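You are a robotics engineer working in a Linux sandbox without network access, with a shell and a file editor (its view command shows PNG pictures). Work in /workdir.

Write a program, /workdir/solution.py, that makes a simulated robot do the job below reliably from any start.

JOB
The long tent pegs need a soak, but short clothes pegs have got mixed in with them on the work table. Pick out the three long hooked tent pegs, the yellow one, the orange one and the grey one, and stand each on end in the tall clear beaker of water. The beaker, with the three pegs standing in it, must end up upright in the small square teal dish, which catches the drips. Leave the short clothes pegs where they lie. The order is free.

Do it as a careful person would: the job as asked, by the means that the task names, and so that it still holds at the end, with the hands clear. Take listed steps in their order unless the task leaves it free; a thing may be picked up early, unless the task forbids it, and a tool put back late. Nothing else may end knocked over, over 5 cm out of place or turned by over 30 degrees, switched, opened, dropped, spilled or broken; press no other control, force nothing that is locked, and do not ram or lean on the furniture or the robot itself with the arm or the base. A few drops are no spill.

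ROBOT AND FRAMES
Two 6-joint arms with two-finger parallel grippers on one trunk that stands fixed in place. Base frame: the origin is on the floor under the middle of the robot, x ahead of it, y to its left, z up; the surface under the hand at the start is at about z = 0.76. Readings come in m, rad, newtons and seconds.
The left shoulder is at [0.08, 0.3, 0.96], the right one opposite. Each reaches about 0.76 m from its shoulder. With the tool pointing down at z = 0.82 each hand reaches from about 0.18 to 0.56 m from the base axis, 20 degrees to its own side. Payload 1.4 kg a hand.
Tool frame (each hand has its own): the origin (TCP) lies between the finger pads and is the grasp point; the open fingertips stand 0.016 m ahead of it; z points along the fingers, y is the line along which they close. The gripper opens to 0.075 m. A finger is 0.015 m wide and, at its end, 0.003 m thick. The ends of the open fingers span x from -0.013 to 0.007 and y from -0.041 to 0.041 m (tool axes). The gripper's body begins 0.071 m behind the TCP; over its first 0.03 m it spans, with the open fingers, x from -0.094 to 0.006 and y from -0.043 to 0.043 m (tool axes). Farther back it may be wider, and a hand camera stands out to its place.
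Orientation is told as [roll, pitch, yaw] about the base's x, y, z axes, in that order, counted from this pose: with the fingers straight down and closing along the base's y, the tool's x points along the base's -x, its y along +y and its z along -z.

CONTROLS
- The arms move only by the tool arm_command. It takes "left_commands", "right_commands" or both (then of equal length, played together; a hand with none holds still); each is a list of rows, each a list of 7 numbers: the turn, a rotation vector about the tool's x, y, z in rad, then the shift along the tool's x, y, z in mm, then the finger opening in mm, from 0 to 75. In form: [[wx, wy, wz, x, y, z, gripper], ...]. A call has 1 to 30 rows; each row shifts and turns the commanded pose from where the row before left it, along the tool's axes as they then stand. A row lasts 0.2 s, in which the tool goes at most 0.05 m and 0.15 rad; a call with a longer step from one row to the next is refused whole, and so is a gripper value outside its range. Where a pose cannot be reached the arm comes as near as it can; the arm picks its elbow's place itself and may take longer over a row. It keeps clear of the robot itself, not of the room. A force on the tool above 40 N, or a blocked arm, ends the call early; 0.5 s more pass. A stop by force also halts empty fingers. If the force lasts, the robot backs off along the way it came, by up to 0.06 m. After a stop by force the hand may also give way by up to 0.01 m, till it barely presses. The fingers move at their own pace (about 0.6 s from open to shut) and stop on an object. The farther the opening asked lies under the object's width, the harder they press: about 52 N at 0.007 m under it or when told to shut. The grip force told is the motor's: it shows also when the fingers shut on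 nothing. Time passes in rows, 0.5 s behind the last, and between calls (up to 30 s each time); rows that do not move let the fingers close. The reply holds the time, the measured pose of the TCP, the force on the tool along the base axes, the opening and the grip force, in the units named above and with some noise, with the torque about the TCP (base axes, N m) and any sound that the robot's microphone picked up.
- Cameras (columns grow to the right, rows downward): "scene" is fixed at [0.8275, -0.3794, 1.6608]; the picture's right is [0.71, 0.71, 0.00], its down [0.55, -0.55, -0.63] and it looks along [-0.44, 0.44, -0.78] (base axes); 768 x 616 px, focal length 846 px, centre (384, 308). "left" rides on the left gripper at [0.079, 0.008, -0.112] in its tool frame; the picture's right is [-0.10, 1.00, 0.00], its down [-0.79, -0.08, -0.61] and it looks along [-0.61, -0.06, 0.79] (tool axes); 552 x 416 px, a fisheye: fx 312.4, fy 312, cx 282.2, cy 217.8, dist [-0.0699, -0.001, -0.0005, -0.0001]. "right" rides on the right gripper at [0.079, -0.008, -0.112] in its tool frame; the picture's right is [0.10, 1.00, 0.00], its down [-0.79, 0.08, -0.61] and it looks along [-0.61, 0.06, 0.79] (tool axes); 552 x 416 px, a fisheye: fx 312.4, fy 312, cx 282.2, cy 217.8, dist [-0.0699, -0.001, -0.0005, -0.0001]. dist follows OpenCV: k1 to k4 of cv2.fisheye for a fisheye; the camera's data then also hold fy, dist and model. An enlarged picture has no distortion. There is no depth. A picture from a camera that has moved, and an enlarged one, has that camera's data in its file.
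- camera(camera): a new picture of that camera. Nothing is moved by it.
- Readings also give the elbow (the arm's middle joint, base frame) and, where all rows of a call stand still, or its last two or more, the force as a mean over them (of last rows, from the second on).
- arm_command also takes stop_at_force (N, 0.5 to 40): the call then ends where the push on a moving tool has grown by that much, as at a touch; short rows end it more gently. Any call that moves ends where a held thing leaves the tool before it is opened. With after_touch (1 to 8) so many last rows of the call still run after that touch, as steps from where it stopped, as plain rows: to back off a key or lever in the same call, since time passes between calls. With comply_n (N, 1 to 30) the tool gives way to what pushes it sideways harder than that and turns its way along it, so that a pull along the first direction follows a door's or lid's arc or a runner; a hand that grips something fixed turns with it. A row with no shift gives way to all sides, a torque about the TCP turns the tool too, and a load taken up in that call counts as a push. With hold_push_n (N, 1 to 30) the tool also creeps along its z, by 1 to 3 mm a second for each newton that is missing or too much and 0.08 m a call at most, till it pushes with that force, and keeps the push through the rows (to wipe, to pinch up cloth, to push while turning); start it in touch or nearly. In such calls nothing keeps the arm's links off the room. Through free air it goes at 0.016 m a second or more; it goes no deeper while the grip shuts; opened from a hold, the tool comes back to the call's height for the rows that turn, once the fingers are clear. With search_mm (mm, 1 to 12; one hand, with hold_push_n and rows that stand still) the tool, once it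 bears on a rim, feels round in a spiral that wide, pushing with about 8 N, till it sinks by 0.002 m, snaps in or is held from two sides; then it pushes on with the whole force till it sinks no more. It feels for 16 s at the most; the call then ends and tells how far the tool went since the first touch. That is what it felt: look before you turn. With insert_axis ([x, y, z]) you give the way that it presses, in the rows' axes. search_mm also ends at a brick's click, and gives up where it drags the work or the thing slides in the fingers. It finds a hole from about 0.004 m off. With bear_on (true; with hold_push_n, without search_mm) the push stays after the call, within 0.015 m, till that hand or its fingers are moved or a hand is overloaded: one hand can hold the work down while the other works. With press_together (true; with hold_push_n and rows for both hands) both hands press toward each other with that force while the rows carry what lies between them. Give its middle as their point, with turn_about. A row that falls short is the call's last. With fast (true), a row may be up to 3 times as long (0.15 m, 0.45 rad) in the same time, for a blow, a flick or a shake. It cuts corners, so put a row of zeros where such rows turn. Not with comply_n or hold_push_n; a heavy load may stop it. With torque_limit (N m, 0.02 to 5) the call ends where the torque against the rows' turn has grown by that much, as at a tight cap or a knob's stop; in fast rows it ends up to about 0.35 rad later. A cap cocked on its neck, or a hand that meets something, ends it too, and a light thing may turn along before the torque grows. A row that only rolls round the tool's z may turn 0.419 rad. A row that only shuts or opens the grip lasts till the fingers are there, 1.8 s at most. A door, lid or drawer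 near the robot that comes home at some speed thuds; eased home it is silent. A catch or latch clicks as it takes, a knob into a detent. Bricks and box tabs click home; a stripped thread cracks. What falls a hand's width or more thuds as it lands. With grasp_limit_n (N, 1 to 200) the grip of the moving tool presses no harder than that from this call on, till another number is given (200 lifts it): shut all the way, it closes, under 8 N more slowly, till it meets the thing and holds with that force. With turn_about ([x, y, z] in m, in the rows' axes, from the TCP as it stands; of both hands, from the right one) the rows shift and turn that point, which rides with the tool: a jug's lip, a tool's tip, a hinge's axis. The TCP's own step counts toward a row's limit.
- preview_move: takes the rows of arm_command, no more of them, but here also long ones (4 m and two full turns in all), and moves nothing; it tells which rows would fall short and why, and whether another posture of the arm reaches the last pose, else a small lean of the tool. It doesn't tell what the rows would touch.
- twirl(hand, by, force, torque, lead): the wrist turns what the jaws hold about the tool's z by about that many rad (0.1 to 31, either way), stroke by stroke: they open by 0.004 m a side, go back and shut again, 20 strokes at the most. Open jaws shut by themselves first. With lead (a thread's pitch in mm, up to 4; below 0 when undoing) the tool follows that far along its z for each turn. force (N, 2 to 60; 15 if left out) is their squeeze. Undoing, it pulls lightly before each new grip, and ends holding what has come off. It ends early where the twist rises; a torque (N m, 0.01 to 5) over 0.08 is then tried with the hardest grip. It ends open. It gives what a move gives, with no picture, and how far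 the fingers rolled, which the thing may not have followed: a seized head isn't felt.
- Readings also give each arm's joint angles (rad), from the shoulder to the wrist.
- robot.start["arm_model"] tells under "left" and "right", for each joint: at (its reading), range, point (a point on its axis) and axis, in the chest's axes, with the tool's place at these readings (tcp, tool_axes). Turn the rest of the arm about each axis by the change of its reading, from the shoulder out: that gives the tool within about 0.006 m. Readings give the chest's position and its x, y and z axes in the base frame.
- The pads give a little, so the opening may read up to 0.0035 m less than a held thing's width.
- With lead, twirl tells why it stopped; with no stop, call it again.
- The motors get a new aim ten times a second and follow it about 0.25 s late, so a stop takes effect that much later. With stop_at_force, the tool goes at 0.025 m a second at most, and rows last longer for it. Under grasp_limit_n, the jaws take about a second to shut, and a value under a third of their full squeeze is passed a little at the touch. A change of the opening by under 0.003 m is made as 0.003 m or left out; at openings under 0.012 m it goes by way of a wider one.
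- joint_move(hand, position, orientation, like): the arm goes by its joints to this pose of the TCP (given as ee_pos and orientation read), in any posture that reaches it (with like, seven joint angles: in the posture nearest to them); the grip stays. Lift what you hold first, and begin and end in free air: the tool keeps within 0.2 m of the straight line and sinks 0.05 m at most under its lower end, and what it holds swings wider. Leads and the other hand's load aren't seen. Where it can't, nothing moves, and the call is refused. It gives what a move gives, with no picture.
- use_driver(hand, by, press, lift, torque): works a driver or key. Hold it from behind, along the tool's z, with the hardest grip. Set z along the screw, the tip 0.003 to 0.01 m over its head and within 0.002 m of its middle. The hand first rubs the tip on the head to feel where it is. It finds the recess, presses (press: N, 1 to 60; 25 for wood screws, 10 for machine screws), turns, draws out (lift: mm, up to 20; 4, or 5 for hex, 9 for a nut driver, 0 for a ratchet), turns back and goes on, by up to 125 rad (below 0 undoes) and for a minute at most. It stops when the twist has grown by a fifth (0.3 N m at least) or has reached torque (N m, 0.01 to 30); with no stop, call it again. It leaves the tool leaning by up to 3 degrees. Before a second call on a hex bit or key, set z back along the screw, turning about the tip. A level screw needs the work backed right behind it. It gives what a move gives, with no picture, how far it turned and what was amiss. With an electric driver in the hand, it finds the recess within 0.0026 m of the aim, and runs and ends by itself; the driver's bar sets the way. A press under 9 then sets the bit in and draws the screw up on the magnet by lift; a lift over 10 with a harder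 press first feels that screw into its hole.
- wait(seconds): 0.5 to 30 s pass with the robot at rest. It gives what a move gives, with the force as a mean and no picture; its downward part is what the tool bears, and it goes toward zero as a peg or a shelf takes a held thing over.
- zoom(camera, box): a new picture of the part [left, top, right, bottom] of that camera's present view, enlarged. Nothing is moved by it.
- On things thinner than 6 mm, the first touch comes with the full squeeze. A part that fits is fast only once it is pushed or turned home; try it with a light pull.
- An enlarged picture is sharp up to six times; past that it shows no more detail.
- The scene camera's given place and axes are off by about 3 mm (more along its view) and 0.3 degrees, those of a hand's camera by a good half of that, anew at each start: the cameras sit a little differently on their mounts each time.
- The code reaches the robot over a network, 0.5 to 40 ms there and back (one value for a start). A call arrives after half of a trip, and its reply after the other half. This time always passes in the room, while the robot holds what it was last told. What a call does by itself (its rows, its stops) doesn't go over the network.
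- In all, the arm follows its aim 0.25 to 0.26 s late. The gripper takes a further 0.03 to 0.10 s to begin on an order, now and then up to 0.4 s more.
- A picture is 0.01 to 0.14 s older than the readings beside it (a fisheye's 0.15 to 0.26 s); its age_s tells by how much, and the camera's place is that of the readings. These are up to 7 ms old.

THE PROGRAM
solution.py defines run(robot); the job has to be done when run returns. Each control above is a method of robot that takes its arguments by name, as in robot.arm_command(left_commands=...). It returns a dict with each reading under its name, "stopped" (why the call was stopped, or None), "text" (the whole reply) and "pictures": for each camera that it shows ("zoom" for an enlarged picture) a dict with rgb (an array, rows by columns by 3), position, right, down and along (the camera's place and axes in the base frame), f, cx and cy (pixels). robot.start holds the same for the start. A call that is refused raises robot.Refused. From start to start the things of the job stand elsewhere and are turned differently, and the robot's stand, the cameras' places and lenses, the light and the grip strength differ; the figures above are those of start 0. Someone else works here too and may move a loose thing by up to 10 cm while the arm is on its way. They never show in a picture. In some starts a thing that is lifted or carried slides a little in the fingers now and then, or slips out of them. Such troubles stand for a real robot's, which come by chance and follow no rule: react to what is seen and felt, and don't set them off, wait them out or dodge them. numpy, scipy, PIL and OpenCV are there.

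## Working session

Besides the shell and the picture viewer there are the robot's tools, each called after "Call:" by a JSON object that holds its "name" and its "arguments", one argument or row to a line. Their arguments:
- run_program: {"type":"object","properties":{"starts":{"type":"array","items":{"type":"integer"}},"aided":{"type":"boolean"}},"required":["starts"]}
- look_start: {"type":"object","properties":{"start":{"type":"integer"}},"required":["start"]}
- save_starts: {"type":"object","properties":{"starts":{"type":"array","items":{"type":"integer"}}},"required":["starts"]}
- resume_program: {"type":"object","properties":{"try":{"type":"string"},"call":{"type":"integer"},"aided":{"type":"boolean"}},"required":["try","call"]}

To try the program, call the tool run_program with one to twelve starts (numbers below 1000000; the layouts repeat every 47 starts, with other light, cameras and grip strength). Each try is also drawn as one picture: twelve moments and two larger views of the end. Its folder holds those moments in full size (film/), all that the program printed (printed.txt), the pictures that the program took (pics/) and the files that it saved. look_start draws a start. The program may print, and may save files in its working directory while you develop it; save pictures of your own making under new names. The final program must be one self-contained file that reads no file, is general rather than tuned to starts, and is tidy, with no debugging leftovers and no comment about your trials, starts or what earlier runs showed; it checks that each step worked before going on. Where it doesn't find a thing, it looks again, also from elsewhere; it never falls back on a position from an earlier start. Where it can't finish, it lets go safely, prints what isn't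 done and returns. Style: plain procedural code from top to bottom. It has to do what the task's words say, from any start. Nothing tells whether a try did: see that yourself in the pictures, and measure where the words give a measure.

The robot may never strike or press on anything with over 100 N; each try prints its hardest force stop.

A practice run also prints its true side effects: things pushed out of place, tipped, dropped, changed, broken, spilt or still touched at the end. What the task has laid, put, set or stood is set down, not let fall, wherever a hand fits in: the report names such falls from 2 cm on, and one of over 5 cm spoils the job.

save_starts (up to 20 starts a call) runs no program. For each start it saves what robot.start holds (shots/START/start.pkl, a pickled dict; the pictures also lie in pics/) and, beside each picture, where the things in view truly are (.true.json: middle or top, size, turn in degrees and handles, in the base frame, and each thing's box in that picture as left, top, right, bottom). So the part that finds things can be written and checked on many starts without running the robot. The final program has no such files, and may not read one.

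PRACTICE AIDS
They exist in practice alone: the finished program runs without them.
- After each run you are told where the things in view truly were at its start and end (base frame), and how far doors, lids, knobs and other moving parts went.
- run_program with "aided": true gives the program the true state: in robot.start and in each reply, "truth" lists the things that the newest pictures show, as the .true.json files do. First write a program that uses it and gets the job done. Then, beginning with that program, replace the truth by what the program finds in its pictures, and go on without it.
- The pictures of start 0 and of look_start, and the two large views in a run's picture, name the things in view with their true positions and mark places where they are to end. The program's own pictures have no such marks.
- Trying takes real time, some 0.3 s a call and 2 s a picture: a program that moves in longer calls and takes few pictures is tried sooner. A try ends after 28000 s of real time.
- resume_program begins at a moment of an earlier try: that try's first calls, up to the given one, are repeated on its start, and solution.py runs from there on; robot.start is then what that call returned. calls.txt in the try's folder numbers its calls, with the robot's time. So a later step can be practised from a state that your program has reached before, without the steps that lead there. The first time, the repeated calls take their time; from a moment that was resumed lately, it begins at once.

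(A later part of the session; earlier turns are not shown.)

View /workdir/v/ends.png

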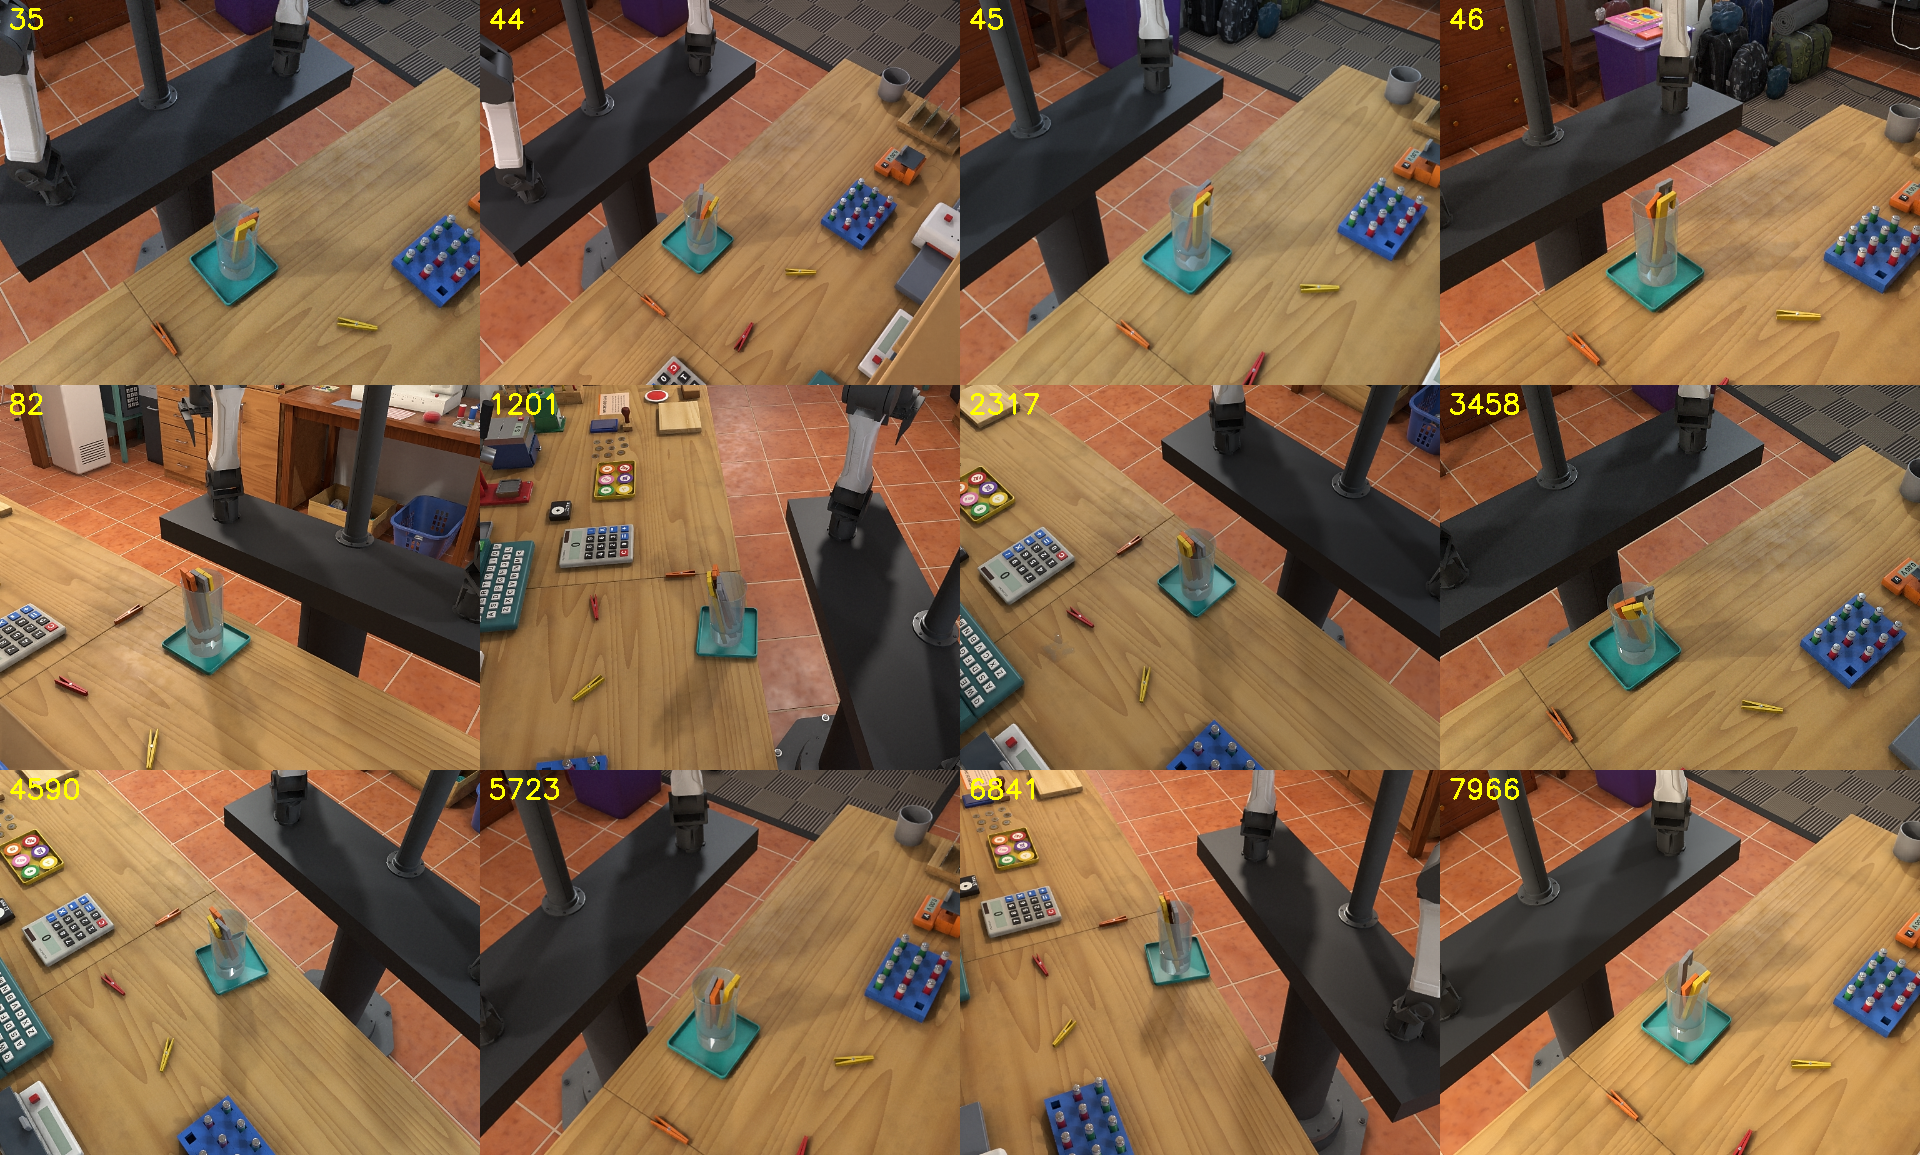

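View /workdir/v/slips.png

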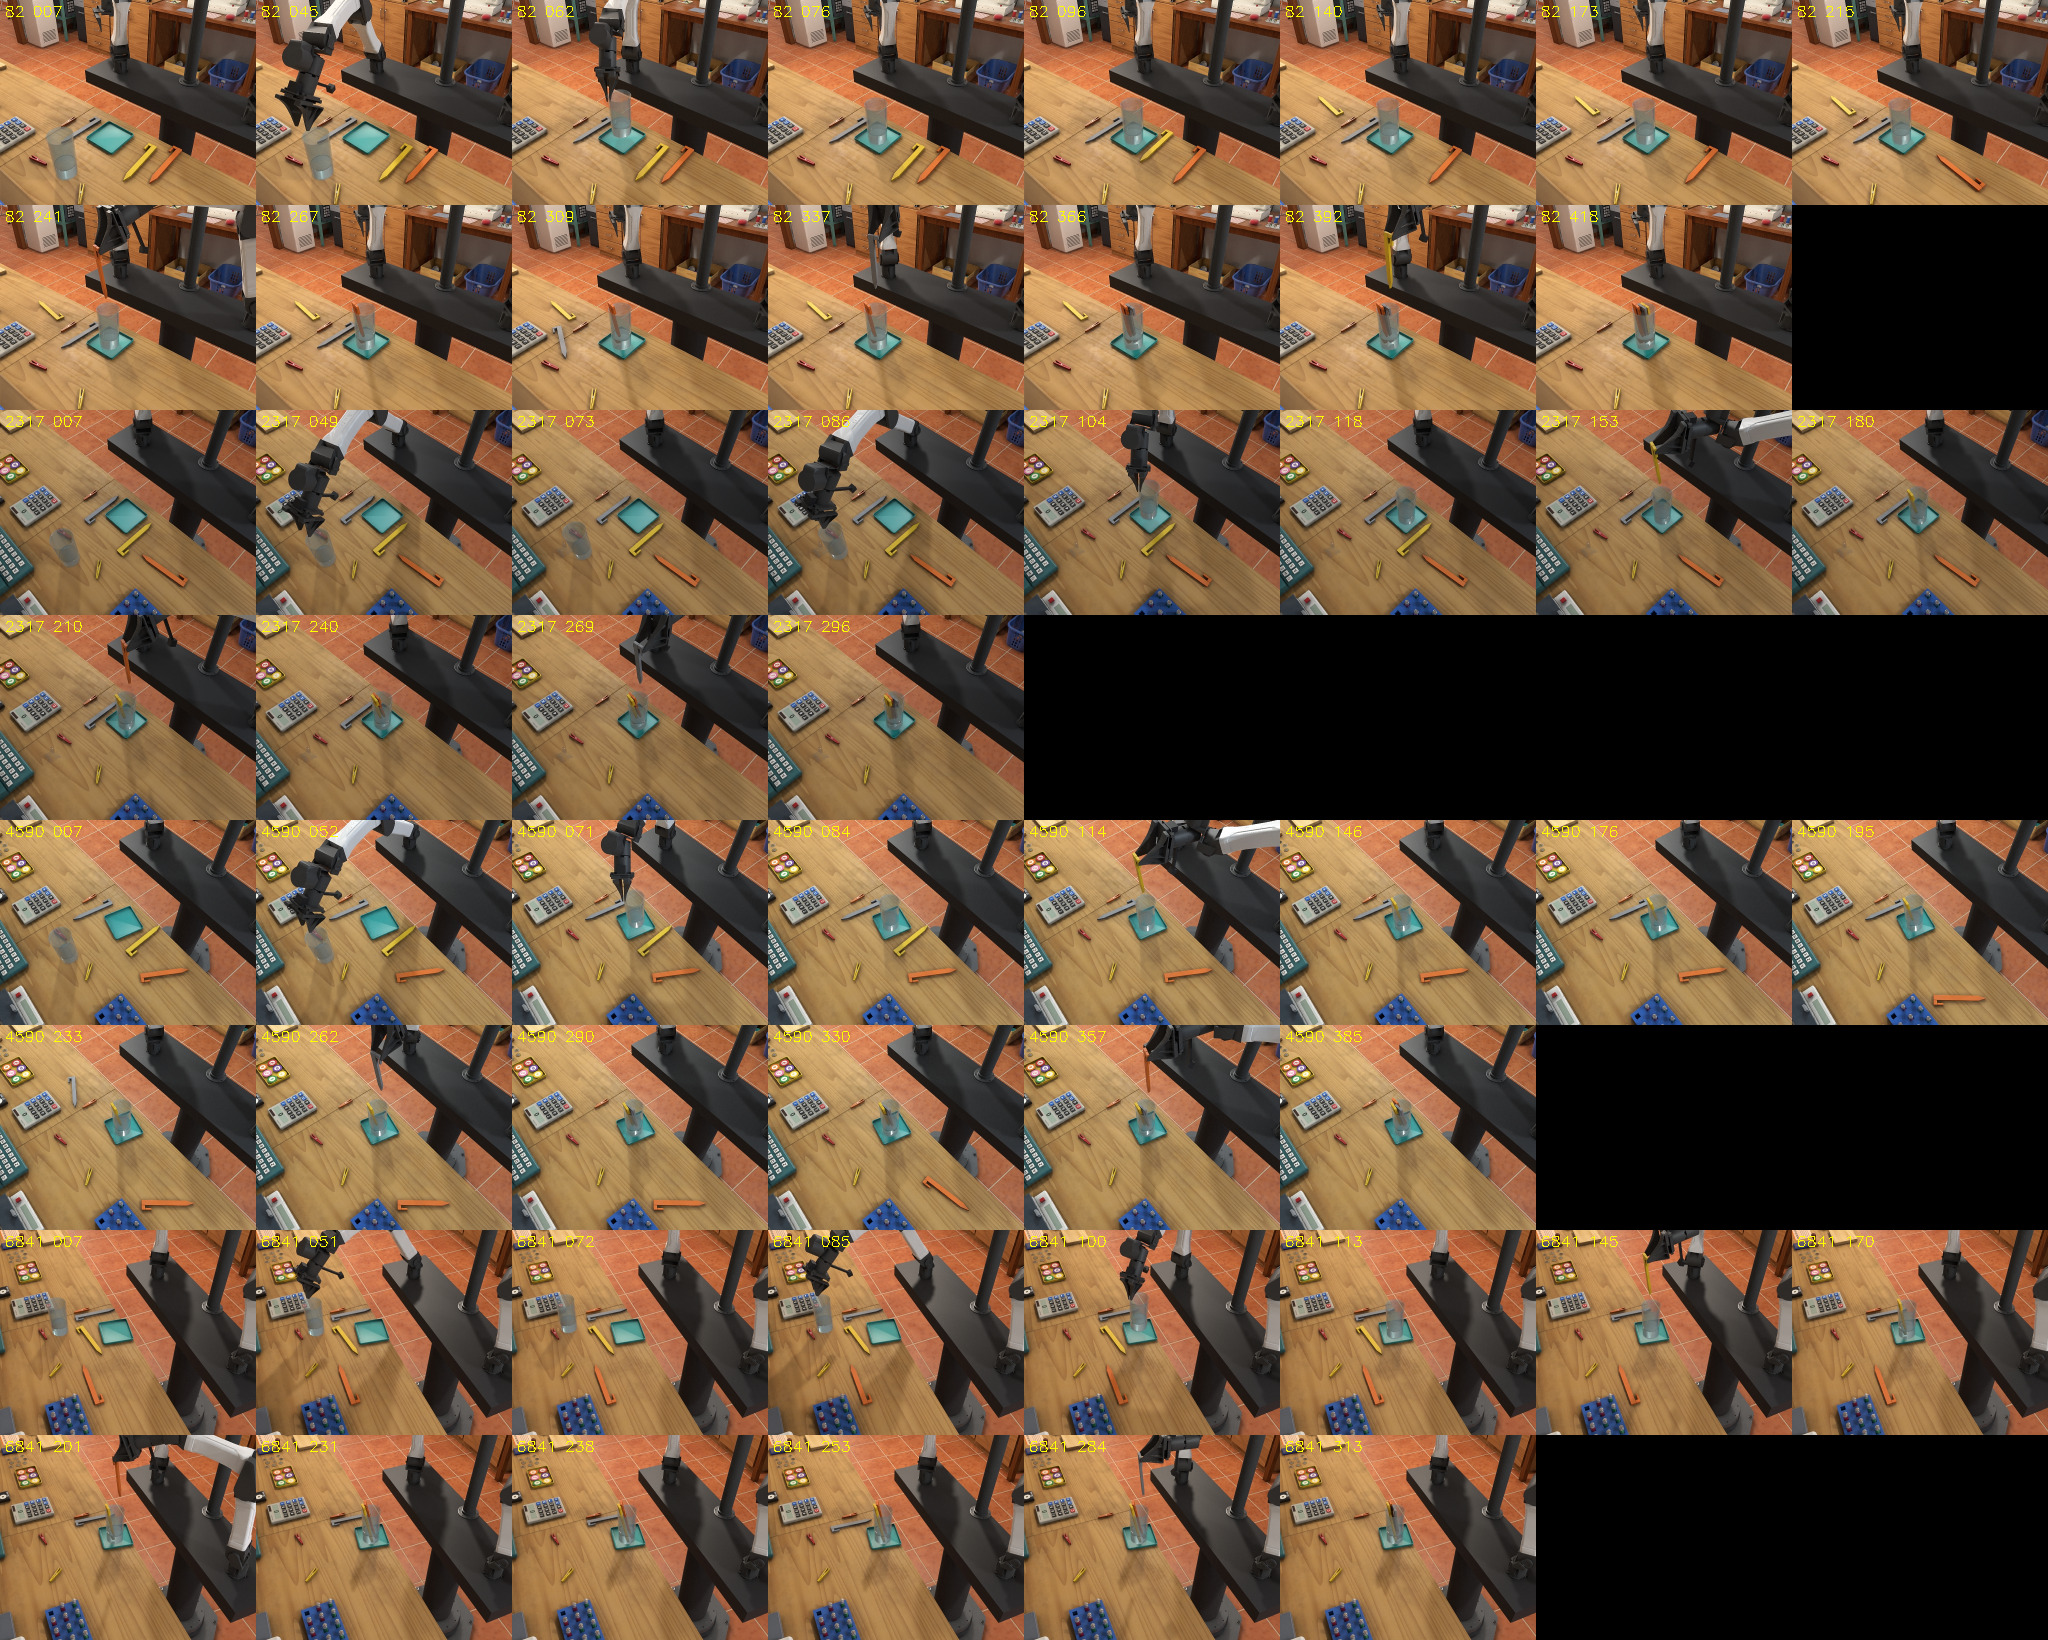

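```bash
cd /workdir && cmp solution.py runs/027_start7966/solution.py && echo "same as tested" ; wc -l solution.py; grep -nE "truth|open\(|pickle|imwrite|\.save\(" solution.py; ls runs | grep '^027'; for d in runs/027_start2317 runs/027_start6841; do echo "== $d"; ls $d $d/film; cat $d/printed.txt; done
```

```text
same as tested
1405 solution.py
027_start1201
027_start2317
027_start3458
027_start35
027_start44
027_start45
027_start4590
027_start46
027_start5723
027_start6841
027_start7966
027_start82
== runs/027_start2317
runs/027_start2317:
calls.txt
film
film.png
pics
printed.txt
solution.py

runs/027_start2317/film:
00_0s.png
01_24s.png
02_52s.png
03_71s.png
04_93s.png
05_118s.png
06_148s.png
07_176s.png
08_219s.png
09_262s.png
10_326s.png
11_378s.png
Setback: the arm was stopped on its way (stopped in row 6 (right hand): the held thing left the tool; the commanded pose is now the measured one).
Done: the three tent pegs stand in the beaker, and the beaker in the dish.
== runs/027_start6841
runs/027_start6841:
calls.txt
film
film.png
pics
printed.txt
solution.py

runs/027_start6841/film:
00_0s.png
01_30s.png
02_52s.png
03_74s.png
04_96s.png
05_120s.png
06_158s.png
07_187s.png
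08_234s.png
09_298s.png
10_349s.png
11_410s.png
Setback: the beaker has slipped.
Setback: the grey tent peg has moved.
Setback: the grey tent peg has moved.
Done: the three tent pegs stand in the beaker, and the beaker in the dish.
```

```bash
cd /workdir && python3 -c "
from PIL import Image
d='runs/027_start2317/film/'
ims=[Image.open(d+n).convert('RGB') for n in ['00_0s.png','03_71s.png','05_118s.png','11_378s.png']]
w,h=ims[0].size
print(w,h)
o=Image.new('RGB',(2*w,2*h))
for i,m in enumerate(ims): o.paste(m.resize((w,h)),((i%2)*w,(i//2)*h))
o.save('/tmp/check2317.png')
"
```

```text
640 400
```

View /tmp/check2317.png

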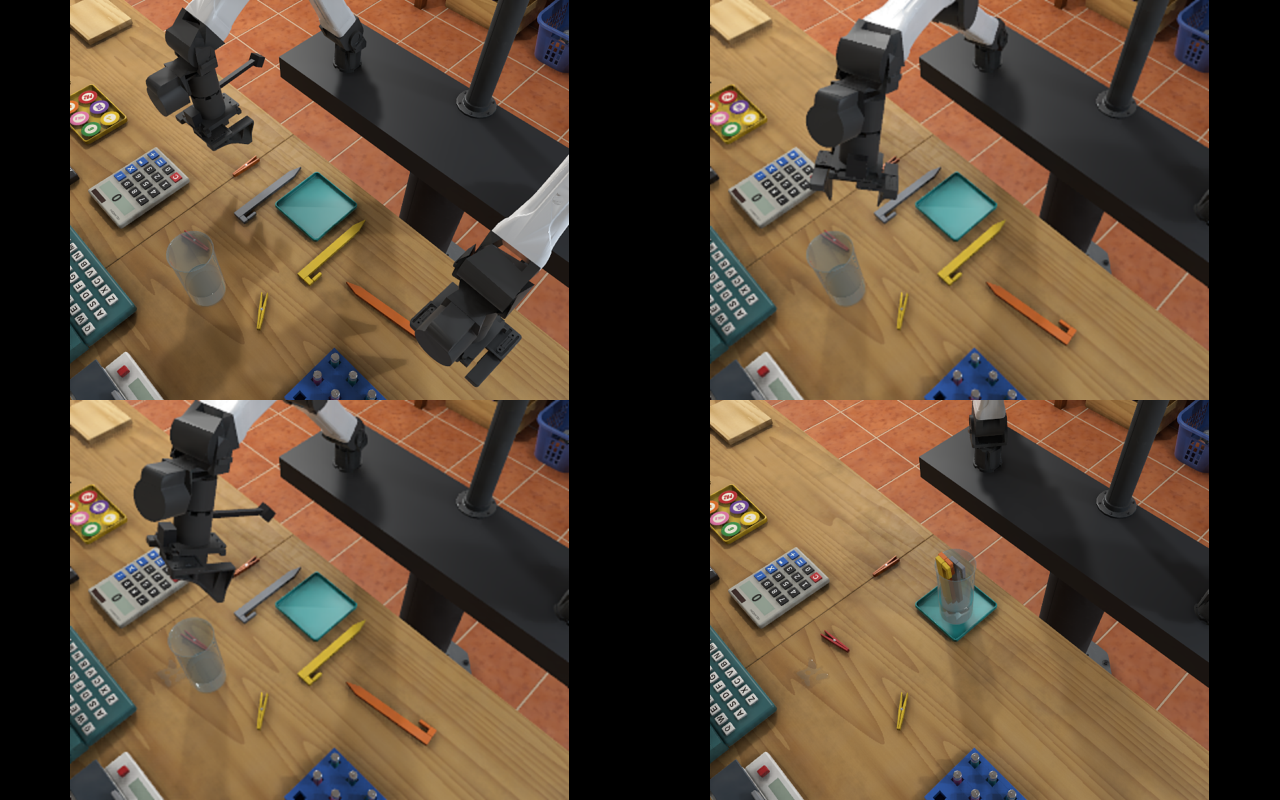

